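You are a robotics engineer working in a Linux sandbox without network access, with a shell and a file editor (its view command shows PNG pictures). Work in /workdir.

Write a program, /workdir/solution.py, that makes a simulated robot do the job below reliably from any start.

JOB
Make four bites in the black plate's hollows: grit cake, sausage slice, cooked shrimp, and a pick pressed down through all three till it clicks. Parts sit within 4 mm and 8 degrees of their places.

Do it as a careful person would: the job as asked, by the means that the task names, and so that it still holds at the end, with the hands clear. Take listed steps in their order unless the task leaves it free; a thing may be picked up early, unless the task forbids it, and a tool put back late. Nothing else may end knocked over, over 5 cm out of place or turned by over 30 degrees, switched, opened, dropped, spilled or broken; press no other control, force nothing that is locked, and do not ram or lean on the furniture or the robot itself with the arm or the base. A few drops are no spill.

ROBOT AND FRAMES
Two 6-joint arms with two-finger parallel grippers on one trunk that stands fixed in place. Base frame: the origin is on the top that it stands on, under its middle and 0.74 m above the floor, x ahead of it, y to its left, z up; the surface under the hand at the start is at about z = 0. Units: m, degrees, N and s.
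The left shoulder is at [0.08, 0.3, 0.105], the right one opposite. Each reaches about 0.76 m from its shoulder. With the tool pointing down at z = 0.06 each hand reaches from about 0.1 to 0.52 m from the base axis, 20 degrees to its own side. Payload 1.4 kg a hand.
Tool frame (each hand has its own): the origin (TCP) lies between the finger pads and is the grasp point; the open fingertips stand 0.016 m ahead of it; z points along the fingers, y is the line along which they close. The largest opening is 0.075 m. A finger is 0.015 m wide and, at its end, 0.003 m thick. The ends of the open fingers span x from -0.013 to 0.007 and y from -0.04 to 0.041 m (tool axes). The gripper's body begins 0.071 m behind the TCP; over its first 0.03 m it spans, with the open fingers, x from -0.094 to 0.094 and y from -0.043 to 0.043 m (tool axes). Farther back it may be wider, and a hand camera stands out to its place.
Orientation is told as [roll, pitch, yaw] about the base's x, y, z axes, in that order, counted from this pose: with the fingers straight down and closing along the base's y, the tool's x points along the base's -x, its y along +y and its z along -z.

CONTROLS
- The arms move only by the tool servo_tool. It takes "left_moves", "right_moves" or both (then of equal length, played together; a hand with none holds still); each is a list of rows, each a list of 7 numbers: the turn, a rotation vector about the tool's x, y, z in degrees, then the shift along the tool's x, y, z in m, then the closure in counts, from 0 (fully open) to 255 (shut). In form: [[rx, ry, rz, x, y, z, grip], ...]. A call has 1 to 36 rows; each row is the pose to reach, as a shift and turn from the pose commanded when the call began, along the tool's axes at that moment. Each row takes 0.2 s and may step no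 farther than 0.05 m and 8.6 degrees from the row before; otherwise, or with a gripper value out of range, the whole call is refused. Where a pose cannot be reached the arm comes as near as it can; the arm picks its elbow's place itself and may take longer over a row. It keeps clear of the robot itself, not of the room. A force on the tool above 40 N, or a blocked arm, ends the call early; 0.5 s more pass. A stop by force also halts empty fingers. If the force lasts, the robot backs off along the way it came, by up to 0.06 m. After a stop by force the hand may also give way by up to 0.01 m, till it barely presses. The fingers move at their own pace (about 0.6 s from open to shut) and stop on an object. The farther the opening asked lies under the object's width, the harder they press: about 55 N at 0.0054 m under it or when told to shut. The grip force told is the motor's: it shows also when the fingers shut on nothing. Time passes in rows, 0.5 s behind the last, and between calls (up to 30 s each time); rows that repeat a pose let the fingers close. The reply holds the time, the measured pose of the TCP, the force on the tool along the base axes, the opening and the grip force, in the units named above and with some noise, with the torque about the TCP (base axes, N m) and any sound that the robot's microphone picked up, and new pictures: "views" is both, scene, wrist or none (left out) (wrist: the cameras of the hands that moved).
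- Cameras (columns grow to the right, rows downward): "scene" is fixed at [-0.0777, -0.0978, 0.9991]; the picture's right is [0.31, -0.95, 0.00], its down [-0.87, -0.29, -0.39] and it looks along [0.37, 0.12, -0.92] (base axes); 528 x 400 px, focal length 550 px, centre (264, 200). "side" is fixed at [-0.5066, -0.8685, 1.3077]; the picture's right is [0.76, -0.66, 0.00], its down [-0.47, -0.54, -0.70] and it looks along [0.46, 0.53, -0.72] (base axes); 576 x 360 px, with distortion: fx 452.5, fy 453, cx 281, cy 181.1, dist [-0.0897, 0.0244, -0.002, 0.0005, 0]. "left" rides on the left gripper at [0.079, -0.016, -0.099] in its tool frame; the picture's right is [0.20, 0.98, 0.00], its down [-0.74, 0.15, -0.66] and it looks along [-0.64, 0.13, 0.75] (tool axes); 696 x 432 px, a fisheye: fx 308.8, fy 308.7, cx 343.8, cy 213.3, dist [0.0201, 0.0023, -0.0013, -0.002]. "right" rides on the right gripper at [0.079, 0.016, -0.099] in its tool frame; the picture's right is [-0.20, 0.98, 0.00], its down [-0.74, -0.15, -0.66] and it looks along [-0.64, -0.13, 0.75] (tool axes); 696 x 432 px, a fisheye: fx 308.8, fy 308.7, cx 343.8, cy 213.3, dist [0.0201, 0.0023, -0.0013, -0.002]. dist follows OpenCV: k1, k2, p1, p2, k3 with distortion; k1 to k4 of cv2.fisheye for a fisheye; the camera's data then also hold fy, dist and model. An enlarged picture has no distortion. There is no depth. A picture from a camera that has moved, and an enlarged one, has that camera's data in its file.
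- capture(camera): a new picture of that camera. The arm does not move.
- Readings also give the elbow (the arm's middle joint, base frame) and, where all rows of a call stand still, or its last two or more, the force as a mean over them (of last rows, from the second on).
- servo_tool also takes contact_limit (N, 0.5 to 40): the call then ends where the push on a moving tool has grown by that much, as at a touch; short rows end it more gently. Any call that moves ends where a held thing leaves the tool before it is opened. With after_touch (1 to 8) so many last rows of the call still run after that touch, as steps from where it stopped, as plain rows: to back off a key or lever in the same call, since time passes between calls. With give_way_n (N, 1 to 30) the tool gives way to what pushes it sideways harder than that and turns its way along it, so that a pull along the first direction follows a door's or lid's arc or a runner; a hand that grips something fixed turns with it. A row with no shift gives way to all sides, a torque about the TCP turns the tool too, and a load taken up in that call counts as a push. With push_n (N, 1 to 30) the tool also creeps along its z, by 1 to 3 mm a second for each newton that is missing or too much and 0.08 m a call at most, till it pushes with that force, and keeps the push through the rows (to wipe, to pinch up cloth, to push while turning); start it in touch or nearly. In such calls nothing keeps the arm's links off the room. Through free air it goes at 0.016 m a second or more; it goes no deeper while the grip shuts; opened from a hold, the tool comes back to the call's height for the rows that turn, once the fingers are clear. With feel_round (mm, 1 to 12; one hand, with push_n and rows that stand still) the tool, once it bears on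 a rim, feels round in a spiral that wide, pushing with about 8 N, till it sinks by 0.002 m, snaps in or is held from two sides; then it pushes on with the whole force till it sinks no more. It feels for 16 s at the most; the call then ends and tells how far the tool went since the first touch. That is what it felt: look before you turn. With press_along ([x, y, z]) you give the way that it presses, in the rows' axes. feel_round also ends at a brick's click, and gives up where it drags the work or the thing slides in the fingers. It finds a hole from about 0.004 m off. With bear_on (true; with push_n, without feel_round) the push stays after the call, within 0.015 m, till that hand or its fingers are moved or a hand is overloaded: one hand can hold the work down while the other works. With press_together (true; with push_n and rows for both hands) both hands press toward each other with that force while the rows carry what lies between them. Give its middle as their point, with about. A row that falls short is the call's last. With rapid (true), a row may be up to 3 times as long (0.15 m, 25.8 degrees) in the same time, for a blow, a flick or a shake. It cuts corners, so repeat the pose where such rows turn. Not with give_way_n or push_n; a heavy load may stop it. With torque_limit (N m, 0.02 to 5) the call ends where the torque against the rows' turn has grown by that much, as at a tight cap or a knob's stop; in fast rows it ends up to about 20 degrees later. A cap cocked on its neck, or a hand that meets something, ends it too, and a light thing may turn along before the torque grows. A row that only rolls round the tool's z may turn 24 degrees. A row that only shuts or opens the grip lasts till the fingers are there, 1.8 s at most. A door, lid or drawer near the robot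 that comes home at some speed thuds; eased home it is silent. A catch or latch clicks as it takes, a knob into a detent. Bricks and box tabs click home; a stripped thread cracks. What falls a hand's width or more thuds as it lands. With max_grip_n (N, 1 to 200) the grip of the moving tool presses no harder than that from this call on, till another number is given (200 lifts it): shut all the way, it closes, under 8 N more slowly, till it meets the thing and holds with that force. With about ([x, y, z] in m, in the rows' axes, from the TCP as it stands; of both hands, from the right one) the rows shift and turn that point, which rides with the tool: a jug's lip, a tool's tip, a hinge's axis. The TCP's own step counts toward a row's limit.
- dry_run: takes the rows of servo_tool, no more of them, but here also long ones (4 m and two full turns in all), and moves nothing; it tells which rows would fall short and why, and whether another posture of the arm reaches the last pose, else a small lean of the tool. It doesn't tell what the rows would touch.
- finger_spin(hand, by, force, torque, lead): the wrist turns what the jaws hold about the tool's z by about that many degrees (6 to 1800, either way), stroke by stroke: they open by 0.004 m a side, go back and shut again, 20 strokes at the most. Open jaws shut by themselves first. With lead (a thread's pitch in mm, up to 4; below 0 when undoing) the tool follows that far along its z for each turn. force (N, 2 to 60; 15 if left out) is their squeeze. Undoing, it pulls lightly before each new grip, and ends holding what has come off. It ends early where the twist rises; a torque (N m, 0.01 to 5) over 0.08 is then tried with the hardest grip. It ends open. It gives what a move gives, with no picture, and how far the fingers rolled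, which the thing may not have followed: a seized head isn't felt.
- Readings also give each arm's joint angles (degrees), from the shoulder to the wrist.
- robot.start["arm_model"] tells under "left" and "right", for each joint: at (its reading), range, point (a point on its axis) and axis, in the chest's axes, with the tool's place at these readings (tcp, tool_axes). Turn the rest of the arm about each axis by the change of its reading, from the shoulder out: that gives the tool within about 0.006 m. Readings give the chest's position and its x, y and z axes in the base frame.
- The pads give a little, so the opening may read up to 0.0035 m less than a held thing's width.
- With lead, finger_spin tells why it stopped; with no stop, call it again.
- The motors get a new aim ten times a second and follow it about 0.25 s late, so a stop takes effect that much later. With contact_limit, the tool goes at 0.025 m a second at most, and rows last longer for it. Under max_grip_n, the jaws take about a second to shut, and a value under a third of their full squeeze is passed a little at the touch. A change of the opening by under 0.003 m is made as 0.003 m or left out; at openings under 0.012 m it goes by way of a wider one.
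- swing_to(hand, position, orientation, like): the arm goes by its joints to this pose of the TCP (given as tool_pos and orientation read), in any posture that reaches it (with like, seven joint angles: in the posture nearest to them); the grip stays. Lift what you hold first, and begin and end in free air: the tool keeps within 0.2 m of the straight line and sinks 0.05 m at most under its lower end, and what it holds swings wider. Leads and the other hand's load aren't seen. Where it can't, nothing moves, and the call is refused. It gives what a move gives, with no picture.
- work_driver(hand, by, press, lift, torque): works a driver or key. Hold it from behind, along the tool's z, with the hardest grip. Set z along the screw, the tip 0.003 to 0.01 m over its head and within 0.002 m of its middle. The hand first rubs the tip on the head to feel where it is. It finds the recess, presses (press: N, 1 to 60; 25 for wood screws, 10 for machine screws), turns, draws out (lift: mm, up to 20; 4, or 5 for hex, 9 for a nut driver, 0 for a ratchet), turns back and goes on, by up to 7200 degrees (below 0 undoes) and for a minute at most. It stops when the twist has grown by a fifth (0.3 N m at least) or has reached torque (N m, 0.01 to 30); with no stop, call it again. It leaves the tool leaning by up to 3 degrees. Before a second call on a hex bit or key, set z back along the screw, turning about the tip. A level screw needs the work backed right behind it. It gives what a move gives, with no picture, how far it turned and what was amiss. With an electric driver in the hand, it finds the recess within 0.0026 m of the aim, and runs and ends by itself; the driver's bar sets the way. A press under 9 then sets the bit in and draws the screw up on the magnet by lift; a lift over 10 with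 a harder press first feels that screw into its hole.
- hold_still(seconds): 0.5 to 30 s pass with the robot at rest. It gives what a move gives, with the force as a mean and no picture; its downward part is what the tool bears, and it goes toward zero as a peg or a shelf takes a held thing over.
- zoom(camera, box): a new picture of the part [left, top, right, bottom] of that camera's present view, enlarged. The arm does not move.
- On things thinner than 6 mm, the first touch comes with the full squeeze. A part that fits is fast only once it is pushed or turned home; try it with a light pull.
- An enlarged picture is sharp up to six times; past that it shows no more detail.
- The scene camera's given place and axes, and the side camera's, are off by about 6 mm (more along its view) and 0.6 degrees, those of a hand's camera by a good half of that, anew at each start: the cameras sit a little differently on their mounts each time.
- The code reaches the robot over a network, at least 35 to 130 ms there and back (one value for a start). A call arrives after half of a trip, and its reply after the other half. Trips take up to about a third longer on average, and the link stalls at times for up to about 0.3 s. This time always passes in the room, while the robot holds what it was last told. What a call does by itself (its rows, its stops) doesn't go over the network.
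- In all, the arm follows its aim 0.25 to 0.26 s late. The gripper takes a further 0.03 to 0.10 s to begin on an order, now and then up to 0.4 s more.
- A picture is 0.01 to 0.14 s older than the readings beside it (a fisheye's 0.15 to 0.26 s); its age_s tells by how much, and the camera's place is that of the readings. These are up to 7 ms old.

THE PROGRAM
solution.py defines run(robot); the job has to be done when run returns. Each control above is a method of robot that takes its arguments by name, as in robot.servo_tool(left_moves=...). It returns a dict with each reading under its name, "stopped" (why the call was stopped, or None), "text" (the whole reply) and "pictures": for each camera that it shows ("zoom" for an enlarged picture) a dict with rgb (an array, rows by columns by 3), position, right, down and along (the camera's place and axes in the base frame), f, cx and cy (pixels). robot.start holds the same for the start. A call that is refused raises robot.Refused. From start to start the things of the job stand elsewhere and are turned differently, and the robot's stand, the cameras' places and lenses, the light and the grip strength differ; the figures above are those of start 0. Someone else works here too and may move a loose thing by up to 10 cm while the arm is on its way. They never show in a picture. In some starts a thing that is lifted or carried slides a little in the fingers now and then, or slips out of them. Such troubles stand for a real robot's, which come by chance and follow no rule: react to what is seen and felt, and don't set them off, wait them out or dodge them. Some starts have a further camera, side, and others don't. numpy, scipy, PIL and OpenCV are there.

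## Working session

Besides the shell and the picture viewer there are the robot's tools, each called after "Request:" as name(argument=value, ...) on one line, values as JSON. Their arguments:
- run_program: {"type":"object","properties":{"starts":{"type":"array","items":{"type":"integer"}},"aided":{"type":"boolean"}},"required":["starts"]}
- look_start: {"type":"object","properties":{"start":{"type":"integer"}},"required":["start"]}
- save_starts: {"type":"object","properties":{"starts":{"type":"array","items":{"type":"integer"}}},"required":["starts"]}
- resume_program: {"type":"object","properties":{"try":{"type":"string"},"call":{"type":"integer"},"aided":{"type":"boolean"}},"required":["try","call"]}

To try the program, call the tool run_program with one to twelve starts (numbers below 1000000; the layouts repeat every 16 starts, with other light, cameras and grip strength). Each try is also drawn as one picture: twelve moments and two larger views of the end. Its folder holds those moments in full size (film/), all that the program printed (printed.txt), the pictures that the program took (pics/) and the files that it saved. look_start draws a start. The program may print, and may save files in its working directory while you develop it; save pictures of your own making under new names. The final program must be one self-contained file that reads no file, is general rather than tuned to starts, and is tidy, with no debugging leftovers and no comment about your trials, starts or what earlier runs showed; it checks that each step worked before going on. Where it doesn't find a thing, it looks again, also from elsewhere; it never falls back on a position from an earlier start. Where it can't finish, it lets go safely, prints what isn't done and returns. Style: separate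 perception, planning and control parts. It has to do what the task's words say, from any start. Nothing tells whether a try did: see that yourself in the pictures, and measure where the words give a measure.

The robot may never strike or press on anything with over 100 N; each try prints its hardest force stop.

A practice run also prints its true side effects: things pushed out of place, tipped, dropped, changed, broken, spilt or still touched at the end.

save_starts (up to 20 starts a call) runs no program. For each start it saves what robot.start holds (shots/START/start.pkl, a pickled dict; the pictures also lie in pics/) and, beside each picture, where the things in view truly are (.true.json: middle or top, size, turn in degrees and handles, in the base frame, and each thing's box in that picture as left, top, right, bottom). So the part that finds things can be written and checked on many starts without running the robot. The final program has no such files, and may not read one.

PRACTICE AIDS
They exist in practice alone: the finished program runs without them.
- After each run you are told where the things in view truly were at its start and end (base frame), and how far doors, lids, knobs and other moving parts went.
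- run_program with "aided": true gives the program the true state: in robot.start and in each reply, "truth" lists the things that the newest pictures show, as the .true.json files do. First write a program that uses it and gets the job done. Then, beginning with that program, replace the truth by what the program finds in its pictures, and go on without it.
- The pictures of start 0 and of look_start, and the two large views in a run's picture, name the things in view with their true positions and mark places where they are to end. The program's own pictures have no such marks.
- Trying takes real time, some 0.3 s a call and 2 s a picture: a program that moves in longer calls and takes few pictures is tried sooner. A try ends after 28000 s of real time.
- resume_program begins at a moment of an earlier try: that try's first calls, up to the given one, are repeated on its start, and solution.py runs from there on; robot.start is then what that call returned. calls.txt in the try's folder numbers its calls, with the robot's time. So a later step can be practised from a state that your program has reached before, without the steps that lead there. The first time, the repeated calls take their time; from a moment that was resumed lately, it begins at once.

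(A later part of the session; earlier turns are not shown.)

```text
Setback: the left arm stopped: stopped in row 2 (left hand): the held thing left the tool; the commanded pose is now the measured one.
  !! 228 306.4 swing_to ['stopped (left hand): the held thing left the tool; the commanded pose is now the measured one'] stopped (left hand): the held thing left the tool; the commanded pose is now the measured one
  !! 232 315.0 servo_tool [] stopped in row 4 (left hand): the held thing left the tool; the commanded pose is now the measured one
Setback: the left arm stopped: stopped in row 4 (left hand): the held thing left the tool; the commanded pose is now the measured one.
  !! 313 412.5 servo_tool [] stopped in row 6 (left hand): the held thing left the tool; the commanded pose is now the measured one
Setback: the left arm stopped: stopped in row 6 (left hand): the held thing left the tool; the commanded pose is now the measured one.
Setback: the sausage slice has left the fingers.
  !! 563 681.3 servo_tool ['heard: snap'] None
Setback: the sausage slice has left the fingers.
  !! 811 1047.8 servo_tool ['heard: snap'] None
  !! 840 1088.8 servo_tool ['heard: snap'] None
  !! 872 1136.2 servo_tool ['heard: snap'] None
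Bite 1: done.
Bite 2: done.
Bite 3: done.
Bite 4: done.
calls 879 clock 1149.4 real 1382 cpu 87

start 5: the program ran to its end; ended at 1265 s after 1042 calls; force stops 0; side effects: bite sausage1 broken; picture: runs/042_start5/film.png
truly, at the start (base frame, m): long stoneware plate middle [0.312, 0.075, 0.006], turned -94.0 degrees; grit cake middle [0.478, 0.521, 0.01], turned 174.0 degrees; sausage slice middle [0.158, 0.228, 0.005], turned -21.0 degrees; cooked shrimp middle [0.438, 0.217, 0.011], turned -80.0 degrees; grit cake middle [0.301, 0.412, 0.01], turned 65.0 degrees; sausage slice middle [0.486, 0.404, 0.005], turned 121.0 degrees; cooked shrimp middle [0.438, 0.14, 0.011], turned 10.0 degrees; grit cake middle [0.398, 0.388, 0.01], turned -44.0 degrees; sausage slice middle [0.202, -0.014, 0.005], turned 130.0 degrees; cooked shrimp middle [0.437, 0.063, 0.011], turned 125.0 degrees; grit cake middle [0.192, 0.356, 0.01], turned 161.0 degrees; sausage slice middle [0.543, -0.212, 0.005], turned -157.0 degrees; cooked shrimp middle [0.436, -0.016, 0.011], turned -160.0 degrees; bamboo pick middle [0.331, -0.147, 0.044], turned -106.0 degrees; bamboo pick middle [0.375, -0.16, 0.044], turned -106.0 degrees; bamboo pick middle [0.419, -0.173, 0.044], turned -106.0 degrees
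truly, at the end (base frame, m): long stoneware plate middle [0.312, 0.075, 0.006], turned -94.0 degrees; grit cake middle [0.305, -0.042, 0.017], turned 34.0 degrees; sausage slice middle [0.318, 0.192, 0.032], turned 36.0 degrees; cooked shrimp middle [0.319, 0.191, 0.044], turned 25.0 degrees; grit cake middle [0.309, 0.034, 0.017], turned 1.0 degrees; sausage slice middle [0.472, 0.163, 0.013], turned 101.0 degrees; cooked shrimp middle [0.439, 0.138, 0.011], turned 9.0 degrees; grit cake middle [0.319, 0.192, 0.017], turned -84.0 degrees; sausage slice middle [0.304, -0.042, 0.032], turned -49.0 degrees; cooked shrimp middle [0.439, 0.062, 0.011], turned 124.0 degrees; grit cake middle [0.314, 0.113, 0.017], turned 45.0 degrees; sausage slice middle [0.31, 0.036, 0.032], turned -102.0 degrees; cooked shrimp middle [0.437, -0.016, 0.011], turned -161.0 degrees; bamboo pick middle [0.319, 0.192, 0.05], turned -70.0 degrees; bamboo pick middle [0.375, -0.161, 0.044], turned -106.0 degrees; bamboo pick middle [0.419, -0.174, 0.044], turned -106.0 degrees
Setback: the sausage slice has left the fingers.
  !! 429 558.0 servo_tool ['heard: snap'] None
Setback: the sausage slice has left the fingers.
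  !! 484 631.3 servo_tool [] stopped in row 8 (left hand): the held thing left the tool; the commanded pose is now the measured one
Setback: the left arm stopped: stopped in row 8 (left hand): the held thing left the tool; the commanded pose is now the measured one.
Setback: the sausage slice has left the fingers.
Setback: the sausage slice has left the fingers.
Setback: the fingers did not get round a sausage slice.
Setback: the sausage slice has left the fingers.
Setback: the sausage slice has left the fingers.
Bite 1: done.
Bite 2: not done, it lacks: sausage slice, shrimp, pick.
Bite 3: not done, it lacks: shrimp, pick.
Bite 4: not done, it lacks: shrimp, pick.
calls 1042 clock 1265.1 real 1469 cpu 124

start 10: the program ran to its end; ended at 1336 s after 911 calls; force stops 0; side effects: bite shrimp2 broken; picture: runs/042_start10/film.png
truly, at the start (base frame, m): long stoneware plate middle [0.312, 0.102, 0.006], turned -91.0 degrees; grit cake middle [0.12, 0.061, 0.01], turned -157.0 degrees; sausage slice middle [0.499, 0.37, 0.005], turned 165.0 degrees; cooked shrimp middle [0.435, 0.238, 0.011], turned -72.0 degrees; grit cake middle [0.608, 0.382, 0.01], turned -63.0 degrees; sausage slice middle [0.373, 0.441, 0.005], turned 173.0 degrees; cooked shrimp middle [0.448, 0.161, 0.011], turned 18.0 degrees; grit cake middle [0.207, 0.198, 0.01], turned -53.0 degrees; sausage slice middle [0.137, -0.172, 0.005], turned 26.0 degrees; cooked shrimp middle [0.458, 0.085, 0.011], turned 133.0 degrees; grit cake middle [0.305, 0.363, 0.01], turned -21.0 degrees; sausage slice middle [0.182, -0.04, 0.005], turned 154.0 degrees; cooked shrimp middle [0.469, 0.008, 0.011], turned -152.0 degrees; bamboo pick middle [0.36, -0.175, 0.044], turned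 -79.0 degrees; bamboo pick middle [0.405, -0.166, 0.044], turned -79.0 degrees; bamboo pick middle [0.45, -0.157, 0.044], turned -79.0 degrees
truly, at the end (base frame, m): long stoneware plate middle [0.336, 0.03, 0.006], turned -91.0 degrees; grit cake middle [0.338, 0.147, 0.017], turned 142.0 degrees; sausage slice middle [0.337, 0.068, 0.032], turned 177.0 degrees; cooked shrimp middle [0.338, 0.146, 0.044], turned 28.0 degrees; grit cake middle [0.332, -0.088, 0.017], turned -71.0 degrees; sausage slice middle [0.338, 0.147, 0.032], turned 137.0 degrees; cooked shrimp middle [0.334, -0.01, 0.044], turned 28.0 degrees; grit cake middle [0.337, 0.067, 0.017], turned -81.0 degrees; sausage slice middle [0.333, -0.009, 0.032], turned 114.0 degrees; cooked shrimp middle [0.332, -0.088, 0.044], turned 27.0 degrees; grit cake middle [0.334, -0.01, 0.017], turned -44.0 degrees; sausage slice middle [0.331, -0.087, 0.032], turned 132.0 degrees; cooked shrimp middle [0.335, 0.067, 0.044], turned 27.0 degrees; bamboo pick middle [0.338, 0.147, 0.05], turned -21.0 degrees; bamboo pick middle [0.332, -0.088, 0.05], turned -66.0 degrees; bamboo pick middle [0.334, -0.01, 0.05], turned -59.0 degrees
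Setback: the plate is not where it was.
Setback: a grit cake is no longer where it was.
Setback: the sausage slice has left the fingers.
  !! 491 714.1 servo_tool ['heard: snap'] None
Setback: the sausage slice has left the fingers.
Setback: the shrimp has left the fingers.
  !! 833 1218.3 servo_tool ['heard: snap'] None
  !! 864 1264.0 servo_tool ['heard: snap'] None
  !! 899 1319.0 servo_tool ['heard: snap'] None
Bite 1: done.
Bite 2: done.
Bite 3: done.
Bite 4: done.
calls 911 clock 1333.3 real 1535 cpu 104

start 13: the program ran to its end; ended at 1079 s after 723 calls; force stops 0; side effects: bite sausage0 broken; picture: runs/042_start13/film.png
truly, at the start (base frame, m): long stoneware plate middle [0.291, -0.115, 0.006], turned -86.0 degrees; grit cake middle [0.2, 0.246, 0.01], turned -44.0 degrees; sausage slice middle [0.308, 0.132, 0.005], turned 93.0 degrees; cooked shrimp middle [0.445, 0.098, 0.011], turned -76.0 degrees; grit cake middle [0.111, 0.131, 0.01], turned -89.0 degrees; sausage slice middle [0.409, 0.255, 0.005], turned 70.0 degrees; cooked shrimp middle [0.452, 0.02, 0.011], turned 14.0 degrees; grit cake middle [0.202, 0.147, 0.01], turned 37.0 degrees; sausage slice middle [0.235, -0.38, 0.005], turned -64.0 degrees; cooked shrimp middle [0.457, -0.057, 0.011], turned 129.0 degrees; grit cake middle [0.481, 0.328, 0.01], turned 83.0 degrees; sausage slice middle [0.176, -0.067, 0.005], turned 162.0 degrees; cooked shrimp middle [0.462, -0.135, 0.011], turned -156.0 degrees; bamboo pick middle [0.349, -0.361, 0.044], turned -118.0 degrees; bamboo pick middle [0.39, -0.383, 0.044], turned -118.0 degrees; bamboo pick middle [0.431, -0.404, 0.044], turned -118.0 degrees
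truly, at the end (base frame, m): long stoneware plate middle [0.291, -0.115, 0.006], turned -86.0 degrees; grit cake middle [0.287, -0.078, 0.017], turned -116.0 degrees; sausage slice middle [0.292, -0.154, 0.032], turned 9.0 degrees; cooked shrimp middle [0.287, -0.078, 0.044], turned 32.0 degrees; grit cake middle [0.282, 0.001, 0.017], turned -97.0 degrees; sausage slice middle [0.282, 0.001, 0.032], turned 28.0 degrees; cooked shrimp middle [0.298, -0.232, 0.044], turned 31.0 degrees; grit cake middle [0.298, -0.233, 0.017], turned -46.0 degrees; sausage slice middle [0.288, -0.077, 0.032], turned -6.0 degrees; cooked shrimp middle [0.292, -0.153, 0.044], turned 32.0 degrees; grit cake middle [0.292, -0.155, 0.017], turned -59.0 degrees; sausage slice middle [0.299, -0.232, 0.032], turned 113.0 degrees; cooked shrimp middle [0.283, 0.001, 0.044], turned 33.0 degrees; bamboo pick middle [0.287, -0.078, 0.05], turned -58.0 degrees; bamboo pick middle [0.282, 0.001, 0.05], turned -29.0 degrees; bamboo pick middle [0.298, -0.233, 0.05], turned -117.0 degrees
  !! 157 234.6 servo_tool [] stopped in row 9 (right hand): the held thing left the tool; the commanded pose is now the measured one
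Setback: the right arm stopped: stopped in row 9 (right hand): the held thing left the tool; the commanded pose is now the measured one.
  !! 381 581.3 servo_tool ['heard: snap'] None
Setback: the sausage slice has left the fingers.
Setback: the sausage slice has left the fingers.
  !! 653 979.0 servo_tool ['heard: snap'] None
  !! 682 1020.9 servo_tool ['heard: snap'] None
  !! 712 1064.4 servo_tool ['heard: snap'] None
Bite 1: done.
Bite 2: done.
Bite 3: done.
Bite 4: done.
calls 723 clock 1077.0 real 1235 cpu 53

start 0: the program ran to its end; ended at 1084 s after 751 calls; force stops 0; side effects: none; picture: runs/042_start0/film.png
truly, at the start (base frame, m): long stoneware plate middle [0.274, 0.011, 0.006], turned -92.0 degrees; grit cake middle [0.212, 0.391, 0.01], turned 170.0 degrees; sausage slice middle [0.097, 0.176, 0.005], turned -150.0 degrees; cooked shrimp middle [0.407, 0.193, 0.011], turned -83.0 degrees; grit cake middle [0.114, 0.072, 0.01], turned 99.0 degrees; sausage slice middle [0.378, 0.432, 0.005], turned -38.0 degrees; cooked shrimp middle [0.404, 0.115, 0.011], turned 7.0 degrees; grit cake middle [0.249, 0.272, 0.01], turned -54.0 degrees; sausage slice middle [0.161, -0.103, 0.005], turned -109.0 degrees; cooked shrimp middle [0.399, 0.039, 0.011], turned 122.0 degrees; grit cake middle [-0.003, 0.154, 0.01], turned -169.0 degrees; sausage slice middle [0.157, -0.295, 0.005], turned -13.0 degrees; cooked shrimp middle [0.393, -0.04, 0.011], turned -163.0 degrees; bamboo pick middle [0.245, -0.213, 0.044], turned -123.0 degrees; bamboo pick middle [0.283, -0.238, 0.044], turned -123.0 degrees; bamboo pick middle [0.322, -0.263, 0.044], turned -123.0 degrees
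truly, at the end (base frame, m): long stoneware plate middle [0.274, 0.011, 0.006], turned -92.0 degrees; grit cake middle [0.275, 0.05, 0.017], turned 136.0 degrees; sausage slice middle [0.275, 0.051, 0.032], turned 118.0 degrees; cooked shrimp middle [0.278, 0.128, 0.044], turned 27.0 degrees; grit cake middle [0.271, -0.03, 0.017], turned 124.0 degrees; sausage slice middle [0.277, 0.129, 0.032], turned -102.0 degrees; cooked shrimp middle [0.272, -0.029, 0.044], turned 26.0 degrees; grit cake middle [0.277, 0.129, 0.017], turned -97.0 degrees; sausage slice middle [0.272, -0.029, 0.032], turned -123.0 degrees; cooked shrimp middle [0.269, -0.107, 0.044], turned 26.0 degrees; grit cake middle [0.268, -0.106, 0.017], turned -80.0 degrees; sausage slice middle [0.268, -0.107, 0.032], turned -124.0 degrees; cooked shrimp middle [0.276, 0.049, 0.044], turned 28.0 degrees; bamboo pick middle [0.271, -0.03, 0.05], turned -96.0 degrees; bamboo pick middle [0.268, -0.106, 0.05], turned -89.0 degrees; bamboo pick middle [0.275, 0.05, 0.05], turned -93.0 degrees
Setback: a grit cake is no longer where it was.
Setback: the sausage slice has left the fingers.
  !! 339 456.8 servo_tool ['heard: snap'] None
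  !! 679 979.5 servo_tool ['heard: snap'] None
  !! 709 1022.6 servo_tool ['heard: snap'] None
  !! 739 1067.7 servo_tool ['heard: snap'] None
Bite 1: done.
Bite 2: done.
Bite 3: done.
Bite 4: done.
calls 751 clock 1082.0 real 1401 cpu 73

start 1: the program ran to its end; ended at 1053 s after 847 calls; force stops 0; side effects: none; picture: runs/042_start1/film.png
truly, at the start (base frame, m): long stoneware plate middle [0.271, -0.075, 0.006], turned -92.0 degrees; grit cake middle [0.065, 0.146, 0.01], turned -45.0 degrees; sausage slice middle [0.392, 0.276, 0.005], turned -129.0 degrees; cooked shrimp middle [0.406, 0.034, 0.011], turned -75.0 degrees; grit cake middle [0.284, 0.254, 0.01], turned 34.0 degrees; sausage slice middle [0.477, 0.253, 0.005], turned -11.0 degrees; cooked shrimp middle [0.415, -0.044, 0.011], turned 15.0 degrees; grit cake middle [0.405, 0.159, 0.01], turned 113.0 degrees; sausage slice middle [0.13, -0.066, 0.005], turned -106.0 degrees; cooked shrimp middle [0.421, -0.12, 0.011], turned 130.0 degrees; grit cake middle [0.137, 0.037, 0.01], turned -50.0 degrees; sausage slice middle [0.137, -0.161, 0.005], turned -157.0 degrees; cooked shrimp middle [0.428, -0.198, 0.011], turned -155.0 degrees; bamboo pick middle [0.245, -0.339, 0.044], turned -98.0 degrees; bamboo pick middle [0.291, -0.345, 0.044], turned -98.0 degrees; bamboo pick middle [0.337, -0.352, 0.044], turned -98.0 degrees
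truly, at the end (base frame, m): long stoneware plate middle [0.271, -0.075, 0.006], turned -92.0 degrees; grit cake middle [0.273, -0.038, 0.017], turned -52.0 degrees; sausage slice middle [0.272, -0.039, 0.032], turned -9.0 degrees; cooked shrimp middle [0.273, -0.039, 0.044], turned 26.0 degrees; grit cake middle [0.275, 0.04, 0.017], turned -9.0 degrees; sausage slice middle [0.275, 0.04, 0.032], turned 169.0 degrees; cooked shrimp middle [0.267, -0.195, 0.044], turned 27.0 degrees; grit cake middle [0.269, -0.116, 0.017], turned 46.0 degrees; sausage slice middle [0.269, -0.117, 0.032], turned -129.0 degrees; cooked shrimp middle [0.27, -0.116, 0.044], turned 26.0 degrees; grit cake middle [0.265, -0.194, 0.017], turned -82.0 degrees; sausage slice middle [0.265, -0.193, 0.032], turned 74.0 degrees; cooked shrimp middle [0.274, 0.038, 0.044], turned 27.0 degrees; bamboo pick middle [0.275, 0.04, 0.05], turned -21.0 degrees; bamboo pick middle [0.265, -0.194, 0.05], turned -68.0 degrees; bamboo pick middle [0.273, -0.038, 0.05], turned -51.0 degrees
  !! 344 466.0 servo_tool ['heard: snap'] None
Setback: the sausage slice has left the fingers.
Setback: the sausage slice has left the fingers.
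Setback: the sausage slice has left the fingers.
Setback: the sausage slice has left the fingers.
Setback: the sausage slice has left the fingers.
  !! 778 957.4 servo_tool ['heard: snap'] None
  !! 807 999.7 servo_tool ['heard: snap'] None
  !! 835 1038.6 servo_tool ['heard: snap'] None
Bite 1: done.
Bite 2: done.
Bite 3: done.
Bite 4: done.
calls 847 clock 1050.8 real 1279 cpu 80

start 12: the program ran to its end; ended at 1361 s after 897 calls; force stops 0; side effects: bite pick2 is still touched; picture: runs/042_start12/film.png
truly, at the start (base frame, m): long stoneware plate middle [0.201, 0.051, 0.006], turned 122.0 degrees; grit cake middle [0.201, 0.282, 0.01], turned -52.0 degrees; sausage slice middle [0.524, 0.362, 0.005], turned 37.0 degrees; cooked shrimp middle [0.445, 0.225, 0.011], turned -82.0 degrees; grit cake middle [0.4, 0.477, 0.01], turned -151.0 degrees; sausage slice middle [0.282, 0.459, 0.005], turned 41.0 degrees; cooked shrimp middle [0.444, 0.147, 0.011], turned 8.0 degrees; grit cake middle [0.376, 0.344, 0.01], turned 67.0 degrees; sausage slice middle [0.528, -0.187, 0.005], turned -36.0 degrees; cooked shrimp middle [0.44, 0.07, 0.011], turned 123.0 degrees; grit cake middle [0.601, 0.357, 0.01], turned -169.0 degrees; sausage slice middle [0.172, -0.156, 0.005], turned -130.0 degrees; cooked shrimp middle [0.437, -0.008, 0.011], turned -162.0 degrees; bamboo pick middle [0.311, -0.186, 0.044], turned -89.0 degrees; bamboo pick middle [0.357, -0.186, 0.044], turned -89.0 degrees; bamboo pick middle [0.403, -0.185, 0.044], turned -89.0 degrees
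truly, at the end (base frame, m): long stoneware plate middle [0.201, 0.051, 0.006], turned 122.0 degrees; grit cake middle [0.22, 0.016, 0.017], turned -150.0 degrees; sausage slice middle [0.181, 0.082, 0.032], turned 31.0 degrees; cooked shrimp middle [0.221, 0.016, 0.044], turned 61.0 degrees; grit cake middle [0.182, 0.082, 0.017], turned 143.0 degrees; sausage slice middle [0.141, 0.152, 0.032], turned -15.0 degrees; cooked shrimp middle [0.18, 0.082, 0.044], turned 61.0 degrees; grit cake middle [0.141, 0.152, 0.017], turned -39.0 degrees; sausage slice middle [0.22, 0.016, 0.032], turned 75.0 degrees; cooked shrimp middle [0.142, 0.15, 0.044], turned 58.0 degrees; grit cake middle [0.261, -0.049, 0.017], turned -150.0 degrees; sausage slice middle [0.263, -0.048, 0.032], turned 121.0 degrees; cooked shrimp middle [0.263, -0.049, 0.044], turned 61.0 degrees; bamboo pick middle [0.141, 0.152, 0.05], turned -56.0 degrees; bamboo pick middle [0.182, 0.082, 0.05], turned -98.0 degrees; bamboo pick middle [0.394, -0.17, 0.096], turned -115.0 degrees
age slice has left the fingers.
  !! 487 735.6 servo_tool ["left hand out of reach, approached as far as the arm can: row 6 (row 6: the arm would meet the robot's body; short by 0.003 m and 1.0 degrees)"] None
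Setback: the left arm stopped: out of reach.
  !! 489 737.2 servo_tool ["left hand out of reach, approached as far as the arm can: row 1 (row 1: the arm would meet the robot's body; short by 0.009 m and 1.0 degrees)"] None
  !! 491 738.8 servo_tool ["left hand out of reach, approached as far as the arm can: row 1 (row 1: the arm would meet the robot's body; short by 0.01 m and 1.0 degrees)"] None
  !! 493 740.5 servo_tool ["left hand out of reach, approached as far as the arm can: row 1 (row 1: the arm would meet the robot's body; short by 0.01 m and 1.0 degrees)"] None
  !! 651 972.2 servo_tool ['heard: snap'] None
  !! 684 1026.0 servo_tool ['heard: snap'] None
Setback: the left arm cannot reach there.
Traceback (most recent call last):
  File "solution.py", line 1916, in run
    try: _run(r)
         ~~~~^^^
  File "solution.py", line 1815, in run
    job.work()
    ~~~~~~~~^^
  File "solution.py", line 1795, in work
    self.take_stock()
    ~~~~~~~~~~~~~~~^^
  File "solution.py", line 1770, in take_stock
    self.get_clear()
    ~~~~~~~~~~~~~~^^
  File "solution.py", line 1855, in g
    r=f(*a,**k)
  File "solution.py", line 1759, in get_clear
    self.busy.withdraw(min(origin(self.busy.kinematics.tool(self.last_goal[1]))[2], 0.14))
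    ~~~~~~~~~~~~~~~~~~^^^^^^^^^^^^^^^^^^^^^^^^^^^^^^^^^^^^^^^^^^^^^^^^^^^^^^^^^^^^^^^^^^^^
  File "solution.py", line 1315, in withdraw
    return self.rise(max(height - origin(self.tool)[2], 0.005), slope)
           ~~~~~~~~~^^^^^^^^^^^^^^^^^^^^^^^^^^^^^^^^^^^^^^^^^^^^^^^^^^
  File "solution.py", line 1309, in rise
    self.follow(path[np.logical_and.accumulate((self.kinematics.margin(path) > 2 * DEG) & (path[:, 2] > 10 * DEG))])
    ~~~~~~~~~~~^^^^^^^^^^^^^^^^^^^^^^^^^^^^^^^^^^^^^^^^^^^^^^^^^^^^^^^^^^^^^^^^^^^^^^^^^^^^^^^^^^^^^^^^^^^^^^^^^^^^^
  File "solution.py", line 1856, in g
    if after: after(r,*a,**k)
              ~~~~~^^^^^^^^^^
  File "solution.py", line 1880, in _fo
    if _G.get('settling'): _G['hist'].append((_f((a.aim-a.angles)/DEG,2),_f((b[0][-1]-a.angles)/DEG,2),_f(a.way,0),_f(_G['r'].last[a.name+'_ft_force'])))
                                                                             ~~~~^^^^
IndexError: index -1 is out of bounds for axis 0 with size 0
calls 897 clock 1361.0 real 1546 cpu 72

start 18: the program ran to its end; ended at 956 s after 621 calls; force stops 0; side effects: none; picture: runs/042_start18/film.png
truly, at the start (base frame, m): long stoneware plate middle [0.306, 0.217, 0.006], turned 85.0 degrees; grit cake middle [0.326, 0.456, 0.01], turned -145.0 degrees; sausage slice middle [0.413, 0.502, 0.005], turned 13.0 degrees; cooked shrimp middle [0.441, 0.272, 0.011], turned -74.0 degrees; grit cake middle [0.108, 0.49, 0.01], turned -94.0 degrees; sausage slice middle [0.501, 0.574, 0.005], turned 38.0 degrees; cooked shrimp middle [0.45, 0.194, 0.011], turned 16.0 degrees; grit cake middle [0.162, 0.168, 0.01], turned 36.0 degrees; sausage slice middle [0.16, 0.247, 0.005], turned 80.0 degrees; cooked shrimp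 middle [0.458, 0.118, 0.011], turned 131.0 degrees; grit cake middle [0.159, 0.343, 0.01], turned 119.0 degrees; sausage slice middle [0.249, -0.028, 0.005], turned 10.0 degrees; cooked shrimp middle [0.466, 0.04, 0.011], turned -154.0 degrees; bamboo pick middle [0.381, -0.082, 0.044], turned -89.0 degrees; bamboo pick middle [0.427, -0.081, 0.044], turned -89.0 degrees; bamboo pick middle [0.473, -0.08, 0.044], turned -89.0 degrees
truly, at the end (base frame, m): long stoneware plate middle [0.306, 0.217, 0.006], turned 85.0 degrees; grit cake middle [0.314, 0.334, 0.017], turned -153.0 degrees; sausage slice middle [0.315, 0.334, 0.032], turned -143.0 degrees; cooked shrimp middle [0.295, 0.1, 0.044], turned 24.0 degrees; grit cake middle [0.308, 0.257, 0.017], turned -166.0 degrees; sausage slice middle [0.302, 0.179, 0.032], turned -18.0 degrees; cooked shrimp middle [0.308, 0.255, 0.044], turned 24.0 degrees; grit cake middle [0.295, 0.099, 0.017], turned 10.0 degrees; sausage slice middle [0.309, 0.256, 0.032], turned -1.0 degrees; cooked shrimp middle [0.316, 0.334, 0.044], turned 25.0 degrees; grit cake middle [0.301, 0.179, 0.017], turned -23.0 degrees; sausage slice middle [0.295, 0.099, 0.032], turned 15.0 degrees; cooked shrimp middle [0.303, 0.178, 0.044], turned 25.0 degrees; bamboo pick middle [0.314, 0.334, 0.05], turned -1.0 degrees; bamboo pick middle [0.308, 0.257, 0.05], turned -47.0 degrees; bamboo pick middle [0.295, 0.099, 0.05], turned -60.0 degrees
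Setback: a grit cake is no longer where it was.
  !! 343 487.9 servo_tool ['heard: snap'] None
  !! 528 795.0 servo_tool ['heard: snap'] None
  !! 563 855.4 servo_tool ['heard: snap'] None
Setback: the fingers did not get round a pick.
  !! 612 940.6 servo_tool ['heard: snap'] None
Bite 1: done.
Bite 2: done.
Bite 3: done.
Bite 4: done.
calls 621 clock 953.2 real 1182 cpu 70

start 20: the program ran to its end; ended at 452 s after 326 calls; force stops 0; side effects: bite cake2 is still touched; picture: runs/042_start20/film.png
truly, at the start (base frame, m): long stoneware plate middle [0.293, -0.161, 0.006], turned -91.0 degrees; grit cake middle [0.462, 0.164, 0.01], turned 90.0 degrees; sausage slice middle [0.093, 0.03, 0.005], turned 29.0 degrees; cooked shrimp middle [0.463, -0.081, 0.011], turned -85.0 degrees; grit cake middle [0.079, -0.107, 0.01], turned -98.0 degrees; sausage slice middle [0.336, 0.057, 0.005], turned 68.0 degrees; cooked shrimp middle [0.458, -0.159, 0.011], turned 5.0 degrees; grit cake middle [0.607, 0.098, 0.01], turned 66.0 degrees; sausage slice middle [0.256, -0.571, 0.005], turned 0.0 degrees; cooked shrimp middle [0.451, -0.235, 0.011], turned 120.0 degrees; grit cake middle [0.34, 0.175, 0.01], turned -27.0 degrees; sausage slice middle [0.615, -0.477, 0.005], turned 44.0 degrees; cooked shrimp middle [0.444, -0.313, 0.011], turned -165.0 degrees; bamboo pick middle [0.319, -0.491, 0.044], turned -101.0 degrees; bamboo pick middle [0.364, -0.5, 0.044], turned -101.0 degrees; bamboo pick middle [0.409, -0.509, 0.044], turned -101.0 degrees
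truly, at the end (base frame, m): long stoneware plate middle [0.293, -0.161, 0.006], turned -91.0 degrees; grit cake middle [0.294, -0.123, 0.017], turned 58.0 degrees; sausage slice middle [0.093, 0.03, 0.005], turned 29.0 degrees; cooked shrimp middle [0.463, -0.081, 0.011], turned -85.0 degrees; grit cake middle [0.29, -0.278, 0.017], turned -110.0 degrees; sausage slice middle [0.336, 0.057, 0.005], turned 68.0 degrees; cooked shrimp middle [0.458, -0.159, 0.011], turned 5.0 degrees; grit cake middle [0.604, 0.098, 0.012], turned 73.0 degrees; sausage slice middle [0.256, -0.571, 0.005], turned 0.0 degrees; cooked shrimp middle [0.451, -0.235, 0.011], turned 120.0 degrees; grit cake middle [0.297, -0.044, 0.017], turned -55.0 degrees; sausage slice middle [0.615, -0.477, 0.005], turned 44.0 degrees; cooked shrimp middle [0.444, -0.313, 0.011], turned -165.0 degrees; bamboo pick middle [0.319, -0.491, 0.044], turned -101.0 degrees; bamboo pick middle [0.364, -0.5, 0.044], turned -101.0 degrees; bamboo pick middle [0.409, -0.509, 0.044], turned -101.0 degrees
(left hand): the held thing left the tool; the commanded pose is now the measured one.
  !! 295 418.0 swing_to ['stopped (left hand): the held thing left the tool; the commanded pose is now the measured one'] stopped (left hand): the held thing left the tool; the commanded pose is now the measured one
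  !! 298 420.7 servo_tool [] stopped in row 3 (left hand): the held thing left the tool; the commanded pose is now the measured one
  !! 300 422.4 servo_tool [] stopped in row 2 (left hand): the held thing left the tool; the commanded pose is now the measured one
  !! 301 423.2 swing_to ['stopped (left hand): the held thing left the tool; the commanded pose is now the measured one'] stopped (left hand): the held thing left the tool; the commanded pose is now the measured one
  !! 302 424.5 servo_tool [] stopped in row 1 (left hand): the held thing left the tool; the commanded pose is now the measured one
  !! 304 426.3 servo_tool [] stopped in row 1 (left hand): the held thing left the tool; the commanded pose is now the measured one
  !! 305 427.8 swing_to ['stopped (left hand): the held thing left the tool; the commanded pose is now the measured one'] stopped (left hand): the held thing left the tool; the commanded pose is now the measured one
  !! 309 433.4 servo_tool [] stopped in row 2 (left hand): the held thing left the tool; the commanded pose is now the measured one
  !! 311 435.4 servo_tool [] stopped in row 2 (left hand): the held thing left the tool; the commanded pose is now the measured one
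  !! 312 436.1 swing_to ['stopped (left hand): the held thing left the tool; the commanded pose is now the measured one'] stopped (left hand): the held thing left the tool; the commanded pose is now the measured one
  !! 317 440.7 servo_tool [] stopped in row 2 (left hand): the held thing left the tool; the commanded pose is now the measured one
  !! 318 441.4 swing_to ['stopped (left hand): the held thing left the tool; the commanded pose is now the measured one'] stopped (left hand): the held thing left the tool; the commanded pose is now the measured one
  !! 326 452.0 servo_tool [] stopped in row 2 (left hand): the held thing left the tool; the commanded pose is now the measured one
Bite 1: not done, it lacks: sausage slice, shrimp, pick.
Bite 2: not done, it lacks: sausage slice, shrimp, pick.
Bite 3: not done, it lacks: grit cake, sausage slice, shrimp, pick.
Bite 4: not done, it lacks: sausage slice, shrimp, pick.
calls 326 clock 452.0 real 529 cpu 29
```

```bash
cd /workdir && ls runs | tail -14 && for s in 1 5; do echo == $s; grep -E "MOVE|PLACED|LOOSE|SETBACK|NOWAY|TILTED|held|shut|get clear" runs/042_start$s/trace.txt | cut -c1-190 | sed -n '1,400p' | awk 'NR>=28' | head -75; done
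```

```text
041_start11
041_start15
042_start0
042_start1
042_start10
042_start11
042_start12
042_start13
042_start15
042_start18
042_start20
042_start3
042_start4
042_start5
== 1
252 304   held grit d(tool) [-0.1 -0.1 0.7 0.0 0.0 -0.0] sup 0.91 tilt 0.3 grip 2.8 vs true [-1.0 -1.7 1.5] tilt 0
255 310   held grit d(tool) [-0.1 0.1 0.2 0.0 0.0 -0.0] sup 0.91 tilt 0.2 grip 2.7 vs true [-0.9 -0.2 0.7] tilt 0
262 321 PLACED grit cake 2 [0.8 -0.6 7.0] 
262 321 MOVE sausage slice left [0.467 0.239 -0.000] -> 0 cost 0.3 lean 0
266 330 LEFT LOOSE sausage slice 0 [-220.5 194.2 -0.0] 
271 338   shut 0.0389 4.8 N
275 342   held saus d(tool) [0.3 0.3 0.9 0.0 0.0 0.0] sup 0.83 tilt 0.4 grip 5.3 vs true [-3.2 -1.7 -0.6] tilt 0
278 349   held saus d(tool) [0.0 0.1 -0.2 -0.0 0.0 0.0] sup 0.83 tilt 0.6 grip 5.0 vs true [-0.2 0.6 -0.8] tilt 1
285 360 PLACED sausage slice 0 [-0.4 0.1 27.0] 
285 360 MOVE shrimp right [0.422 -0.209 0.004] -> 0 cost 1.3 lean 7
292 377 LEFT LOOSE shrimp 0 [233.3 163.9 4.6] -181.7
300 391   shut 0.0386 5.1 N
304 395   held shri d(tool) [0.3 -0.6 -0.1 -0.0 0.1 0.4] sup 0.73 tilt 0.3 grip 4.6 vs true [-2.0 2.4 0.3] tilt 0 yaw -0
307 403   held shri d(tool) [0.4 0.1 -0.2 -0.2 0.3 0.0] sup 0.63 tilt 0.2 grip 5.0 vs true [-0.8 0.1 1.2] tilt 1 yaw 0
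315 416 PLACED shrimp 0 [1.4 -1.0 37.0] 0.2
315 416 MOVE pick right [0.242 -0.350 0.005] -> 0 cost 0.0 lean 15
319 427 LEFT LOOSE pick 0 [382.2 -14.4 5.4] 
324 434   shut 0.0126 35.8 N
328 439   held pick d(tool) [3.3 -0.2 0.3 -0.2 2.8 0.0] sup 0.91 tilt 3.2 grip 35.5 vs true [-1.2 -0.6 -0.2] tilt 3
331 443   held pick d(tool) [-0.2 0.0 0.4 -0.1 0.0 0.0] sup 0.91 tilt 0.6 grip 35.6 vs true [-0.3 0.8 -0.0] tilt 1
345 467 PLACED pick 0 [-0.3 -0.1 11.0] 
348 472 MOVE sausage slice right [0.131 -0.172 -0.000] -> 2 cost 0.1 lean 0
352 478 LEFT LOOSE sausage slice 2 [51.3 -130.2 -0.6] 
357 487   shut 0.0381 6.4 N
362 493 SETBACK the sausage slice has left the fingers
362 493   get clear holding sausage slice opening 0.0381 tool [0.133 -0.172 0.063]
392 502 MOVE sausage slice right [0.131 -0.172 -0.000] -> 2 cost 0.1 lean 0
396 517 LEFT LOOSE sausage slice 2 [50.8 -130.0 -0.9] 
402 527   shut 0.0370 6.7 N
407 533 SETBACK the sausage slice has left the fingers
407 533   get clear holding sausage slice opening 0.0370 tool [0.133 -0.172 0.062]
490 568 MOVE sausage slice right [0.125 -0.078 -0.001] -> 2 cost 0.4 lean 0
494 577 LEFT LOOSE sausage slice 2 [-43.9 -141.4 -0.0] 
499 585   shut 0.0398 5.0 N
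503 589   held saus d(tool) [0.1 -0.0 0.0 -0.0 -0.0 0.0] sup 0.87 tilt 0.3 grip 4.7 vs true [0.5 0.7 0.0] tilt 0
506 592   held saus d(tool) [0.1 0.1 0.0 -0.0 0.0 -0.0] sup 0.91 tilt 0.3 grip 4.7 vs true [-0.1 0.6 0.5] tilt 0
515 606 PLACED sausage slice 2 [1.0 0.1 27.0] 
515 606 MOVE sausage slice left [0.383 0.262 -0.000] -> 1 cost 0.3 lean 7
521 619 LEFT LOOSE sausage slice 1 [-316.6 108.4 -0.4] 
527 629   shut 0.0409 1.0 N
532 636   shut 0.0378 6.7 N
537 642 SETBACK the sausage slice has left the fingers
537 642   get clear holding sausage slice opening 0.0378 tool [0.385 0.262 0.062]
566 650 MOVE sausage slice left [0.384 0.262 -0.000] -> 1 cost 0.3 lean 0
570 665 LEFT LOOSE sausage slice 1 [-315.6 108.1 -1.0] 
575 673   shut 0.0381 1.6 N
580 679   shut 0.0384 1.6 N
585 686   shut 0.0364 6.7 N
590 693 SETBACK the sausage slice has left the fingers
590 693   get clear holding sausage slice opening 0.0372 tool [0.385 0.265 0.060]
595 700 SETBACK the sausage slice has left the fingers
595 700   get clear holding sausage slice opening 0.0344 tool [0.393 0.257 0.063]
624 710 MOVE sausage slice right [0.132 -0.172 -0.000] -> 3 cost 0.5 lean 7
629 726 LEFT LOOSE sausage slice 3 [-27.2 -130.5 -1.0] 
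634 735   shut 0.0384 4.2 N
638 739   held saus d(tool) [-0.1 -0.0 -0.2 0.0 0.0 -0.0] sup 0.91 tilt 0.2 grip 3.6 vs true [0.7 0.6 -0.4] tilt 0
641 744   held saus d(tool) [-0.0 0.0 0.2 -0.0 0.0 0.0] sup 0.91 tilt 0.2 grip 3.7 vs true [-1.3 0.6 -0.4] tilt 0
647 753 PLACED sausage slice 3 [-1.0 -0.0 27.0] 
647 753 MOVE sausage slice left [0.384 0.262 -0.000] -> 1 cost 0.9 lean 0
653 765 LEFT LOOSE sausage slice 1 [-316.2 106.6 -0.8] 
658 773   shut 0.0392 4.3 N
662 777   held saus d(tool) [0.0 -0.1 -0.5 0.0 0.0 0.0] sup 0.87 tilt 0.1 grip 4.2 vs true [-0.1 -2.1 0.5] tilt 0
666 787   held saus d(tool) [0.0 0.3 -0.0 0.0 0.0 -0.0] sup 0.81 tilt 0.9 grip 4.3 vs true [0.3 -0.7 -0.0] tilt 1
672 796 PLACED sausage slice 1 [0.2 0.1 27.0] 
672 796 MOVE shrimp left [0.400 0.023 0.004] -> 1 cost 0.9 lean 7
676 801 LEFT LOOSE shrimp 1 [-75.9 132.9 4.7] -101.4
681 809   shut 0.0386 3.9 N
685 814   held shri d(tool) [-0.3 0.1 0.3 0.2 0.3 0.1] sup 0.65 tilt 0.5 grip 4.0 vs true [-0.7 1.3 1.2] tilt 0 yaw 0
688 819   held shri d(tool) [0.3 -0.1 -0.2 0.1 0.5 -0.7] sup 0.66 tilt 0.9 grip 4.4 vs true [-1.0 0.3 1.8] tilt 1 yaw 1
694 827 PLACED shrimp 1 [-0.8 0.2 37.0] -0.5
694 827 MOVE shrimp right [0.407 -0.054 0.004] -> 3 cost 0.4 lean 7
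700 842 LEFT LOOSE shrimp 3 [-155.3 142.3 3.9] -11.2
709 858   shut 0.0398 1.9 N
714 864   shut 0.0392 2.8 N
718 868   held shri d(tool) [0.0 -0.0 -0.0 -0.0 0.5 -0.2] sup 0.75 tilt 1.1 grip 3.3 vs true [-1.5 -0.3 0.2] tilt 0 yaw 1
== 5
235 330   shut 0.0410 1.5 N
240 337   shut 0.0394 6.3 N
245 344 SETBACK the sausage slice has left the fingers
245 344   get clear holding sausage slice opening 0.0394 tool [0.156 0.242 0.063]
336 387 MOVE sausage slice left [0.153 0.242 -0.000] -> 0 cost 2.1 lean 20
343 412 LEFT LOOSE sausage slice 0 [-30.4 -165.1 -0.6] 
344 412 NOWAY the left arm would meet the robot's body
344 412 MOVE sausage slice left [0.153 0.242 -0.001] -> 0 cost 3.1 lean 20
347 420 LEFT LOOSE sausage slice 0 [-29.5 -165.5 -0.3] 
353 431   shut 0.0394 5.0 N
357 435   held saus d(tool) [0.7 -0.2 -0.4 -0.0 -0.0 -0.0] sup 0.59 tilt 0.5 grip 5.0 vs true [-0.5 -0.4 -0.0] tilt 1
360 439   held saus d(tool) [0.7 -0.2 -0.8 -0.0 -0.0 -0.0] sup 0.59 tilt 0.3 grip 5.4 vs true [0.8 0.1 1.9] tilt 0
370 457 PLACED sausage slice 0 [-0.3 -1.8 27.0] 
370 457 MOVE shrimp left [0.435 0.229 0.004] -> 0 cost 0.6 lean 0
374 466 LEFT LOOSE shrimp 0 [-33.7 118.3 4.0] -105.8
380 477   shut 0.0398 2.4 N
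385 484   shut 0.0394 3.2 N
389 489   held shri d(tool) [0.2 0.1 1.0 0.1 0.1 -1.5] sup 0.72 tilt 0.6 grip 3.0 vs true [0.3 2.2 -0.9] tilt 0 yaw 1
392 494   held shri d(tool) [0.6 0.1 -0.6 -0.1 0.0 0.7] sup 0.70 tilt 0.3 grip 3.2 vs true [-1.3 0.1 -0.5] tilt 0 yaw -1
398 503 PLACED shrimp 0 [-0.5 -0.5 37.0] 0.3
398 503 MOVE pick right [0.329 -0.138 0.005] -> 0 cost 0.4 lean 35
404 517 LEFT LOOSE pick 0 [339.7 33.9 4.9] 
410 527   shut 0.0125 37.6 N
414 532   held pick d(tool) [0.3 1.3 -0.9 -1.0 0.8 0.7] sup 0.91 tilt 1.6 grip 37.0 vs true [0.1 -3.4 0.3] tilt 2
417 536   held pick d(tool) [-0.1 -0.1 0.2 -0.0 -0.0 0.0] sup 0.91 tilt 0.4 grip 37.4 vs true [1.0 1.3 0.4] tilt 0
430 559 PLACED pick 0 [-0.1 -1.1 11.0] 
433 564 MOVE sausage slice right [0.199 -0.005 -0.000] -> 2 cost 0.0 lean 7
437 570 LEFT LOOSE sausage slice 2 [56.0 -104.2 -0.4] 
442 578   shut 0.0390 5.8 N
447 585 SETBACK the sausage slice has left the fingers
447 585   get clear holding sausage slice opening 0.0390 tool [0.199 -0.008 0.060]
465 595 MOVE sausage slice left [0.483 0.416 -0.000] -> 3 cost 0.2 lean 7
469 607 LEFT LOOSE sausage slice 3 [-457.1 153.3 -0.9] 
478 624   shut 0.0386 3.8 N
482 628   held saus d(tool) [-0.1 0.3 -0.5 -0.0 0.0 0.0] sup 0.83 tilt 0.2 grip 3.7 vs true [1.0 2.8 0.1] tilt 0
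484 631 SETBACK the left arm stopped: stopped in row 8 (left hand): the held thing left the tool; the commanded pose is now the measured one
484 631   get clear holding sausage slice opening 0.0386 tool [0.474 0.183 0.108]
519 652 MOVE sausage slice right [0.200 -0.005 -0.000] -> 3 cost 0.3 lean 0
524 668 LEFT LOOSE sausage slice 3 [-21.9 -104.1 -0.4] 
534 687   shut 0.0413 1.0 N
539 694   shut 0.0410 2.1 N
543 698   held saus d(tool) [0.1 -0.1 0.4 -0.0 0.0 0.0] sup 0.81 tilt 0.7 grip 2.8 vs true [-1.4 -1.2 -1.0] tilt 1
546 705   held saus d(tool) [0.0 0.2 -0.0 0.0 0.0 -0.0] sup 0.81 tilt 0.2 grip 3.2 vs true [0.1 -1.3 -0.6] tilt 0
554 719 PLACED sausage slice 3 [-0.2 -0.8 27.0] 
554 719 MOVE sausage slice right [0.540 -0.200 -0.000] -> 2 cost 1.4 lean 20
558 725 LEFT LOOSE sausage slice 2 [233.5 247.4 -0.3] 
564 736   shut 0.0406 3.8 N
568 740   held saus d(tool) [0.6 0.1 -1.2 0.0 -0.0 0.0] sup 0.70 tilt 0.4 grip 3.6 vs true [2.0 -3.2 1.4] tilt 0
572 751   held saus d(tool) [0.6 0.3 -1.3 0.0 -0.0 0.0] sup 0.66 tilt 0.5 grip 4.1 vs true [-0.3 0.7 3.3] tilt 0
586 777 LEFT LOOSE sausage slice 2 [3.2 -1.8 27.0] 
586 777 MOVE sausage slice right [0.304 0.043 0.026] -> 2 cost 0.3 lean 7
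590 785 LEFT LOOSE sausage slice 2 [3.3 -2.0 27.0] 
595 794   shut 0.0398 5.9 N
600 801 SETBACK the sausage slice has left the fingers
600 801   get clear holding sausage slice opening 0.0398 tool [0.302 0.045 0.095]
627 811 MOVE sausage slice right [0.305 0.043 0.027] -> 2 cost 0.5 lean 0
632 830 LEFT LOOSE sausage slice 2 [2.7 -1.2 27.0] 
637 839   shut 0.0394 6.1 N
642 846 SETBACK the sausage slice has left the fingers
642 846   get clear holding sausage slice opening 0.0374 tool [0.305 0.045 0.095]
670 861 MOVE sausage slice left [0.305 0.044 0.027] -> 2 cost 0.5 lean 7
674 876 LEFT LOOSE sausage slice 2 [2.5 -1.3 27.0] 
679 884   shut 0.0398 5.4 N
683 888   held saus d(tool) [-0.1 -0.1 -0.2 0.0 0.0 -0.0] sup 0.83 tilt 0.1 grip 5.5 vs true [0.0 -0.7 0.8] tilt 0
686 891   held saus d(tool) [0.0 0.1 0.1 0.0 0.0 -0.0] sup 0.87 tilt 0.3 grip 5.1 vs true [0.3 -0.7 0.3] tilt 0
686 891 LEFT LOOSE grit cake 2 [2.8 -0.9 7.1] 
686 891 NOWAY the grit cake of bite 3 has moved
689 898   held saus d(tool) [0.1 0.2 -0.0 -0.0 0.0 0.0] sup 0.85 tilt 0.4 grip 5.0 vs true [1.3 -0.8 -0.2] tilt 0
698 914 MOVE sausage slice right [0.305 0.044 0.027] -> [0.255 -0.280 0.000] cost 1.0 lean 7
713 950   shut 0.0386 5.3 N
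717 954   held saus d(tool) [0.0 0.2 -0.0 0.0 -0.0 -0.0] sup 0.81 tilt 0.1 grip 5.8 vs true [1.7 -0.9 -0.2] tilt 0
720 960   held saus d(tool) [0.1 0.1 0.1 0.0 -0.0 -0.0] sup 0.89 tilt 0.6 grip 5.3 vs true [1.7 -3.6 -0.3] tilt 1
729 976 MOVE grit cake left [0.306 0.045 0.007] -> 2 cost 0.6 lean 7
736 992 PLACED grit cake 2 [2.0 -0.3 7.0] 
736 992 MOVE sausage slice left [0.479 0.165 -0.000] -> 1 cost 1.1 lean 22
```

```bash
cd /workdir && cat src/a2_things.py && ls runs/042_start1 && head -5 runs/042_start1/calls.txt
```

```text
@dataclass(frozen=True)
class Kind:
    name: str
    radius: float
    height: float
    seat: float  # the height of its underside in a finished bite
    width: float  # the grip's opening on it
    force: float  # at which the fingers stop closing, in N
    clearance: float  # of the fingertips over its underside
    lift: float  # how far it goes straight up and down
    lean: float  # of the hand, where there is a choice


CAKE = Kind("grit cake", 0.026, 0.020, 0.007, 0.047, 3.0, 0.006, 0.045, 5 * DEG)
SAUSAGE = Kind("sausage slice", 0.021, 0.010, 0.027, 0.039, 2.0, 0.0025, 0.045, 5 * DEG)
SHRIMP = Kind("shrimp", 0.022, 0.015, 0.037, 0.039, 1.5, 0.002, 0.045, 5 * DEG)
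PICK = Kind("pick", 0.007, 0.078, 0.011, 0.013, 40.0, 0.059, 0.056, 15 * DEG)
KINDS = (CAKE, SAUSAGE, SHRIMP, PICK)

# The recipe card's steps: which part goes into which hollows, counted from the left.
STEPS = [(CAKE, (0, 1, 2, 3)), *[(kind, hollows) for hollows in ((0,), (1, 2, 3)) for kind in KINDS[1:]]]
SHRIMP_MIDDLE, SHRIMP_WIDTH = np.array([0.0008, 0.0019, 0]), 0.041  # between fingers that just touch it
SHRIMP_TURN = 119 * DEG  # of its open side from the plate's x, as the card draws it

PLATE_SIZE = np.array([0.324, 0.092, 0.012])
PLATE_CORNER = 0.0203
HOLLOWS = np.array([[x, 0, 0] for x in (-0.117, -0.039, 0.039, 0.117)])  # the plate's x points to the robot's right
HOLLOW_RADIUS = 0.0295
HOLE_RADIUS = 0.0033
TRAY_FLOOR, HOLDER_FLOOR = 0.004, 0.005
STANDS = {SHRIMP: (0.05, 0.0), PICK: (0.032, 0.03)}  # radius and height of the piece of tray or holder under one part
PICK_HEAD = 0.069  # its middle, from the tip
CARD_WIDTH, CARD_LENGTH, CARD_LEAN = 0.42, 0.297, 32 * DEG
WALL_BEHIND_CARD = 0.19

FULL_OPENING = 0.075
FINGERS_DOWN = np.diag([-1.0, 1.0, -1.0])
PAD_POINT = np.array([-0.001, 0, 0.012])  # in tool axes; it meets a held part's axis


@dataclass(eq=False)
class Part:
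    kind: Kind
    pose: np.ndarray
    score: float = 0.0
calls.txt
clutter27.png
clutter392.png
clutter437.png
clutter566.png
clutter624.png
clutter847.png
film
film.png
log.pkl
pics
printed.txt
solution.py
trace.txt
1 0.8 s swing_to
2 6.7 s servo_tool
3 7.5 s swing_to
4 13.4 s servo_tool
5 13.5 s capture
```

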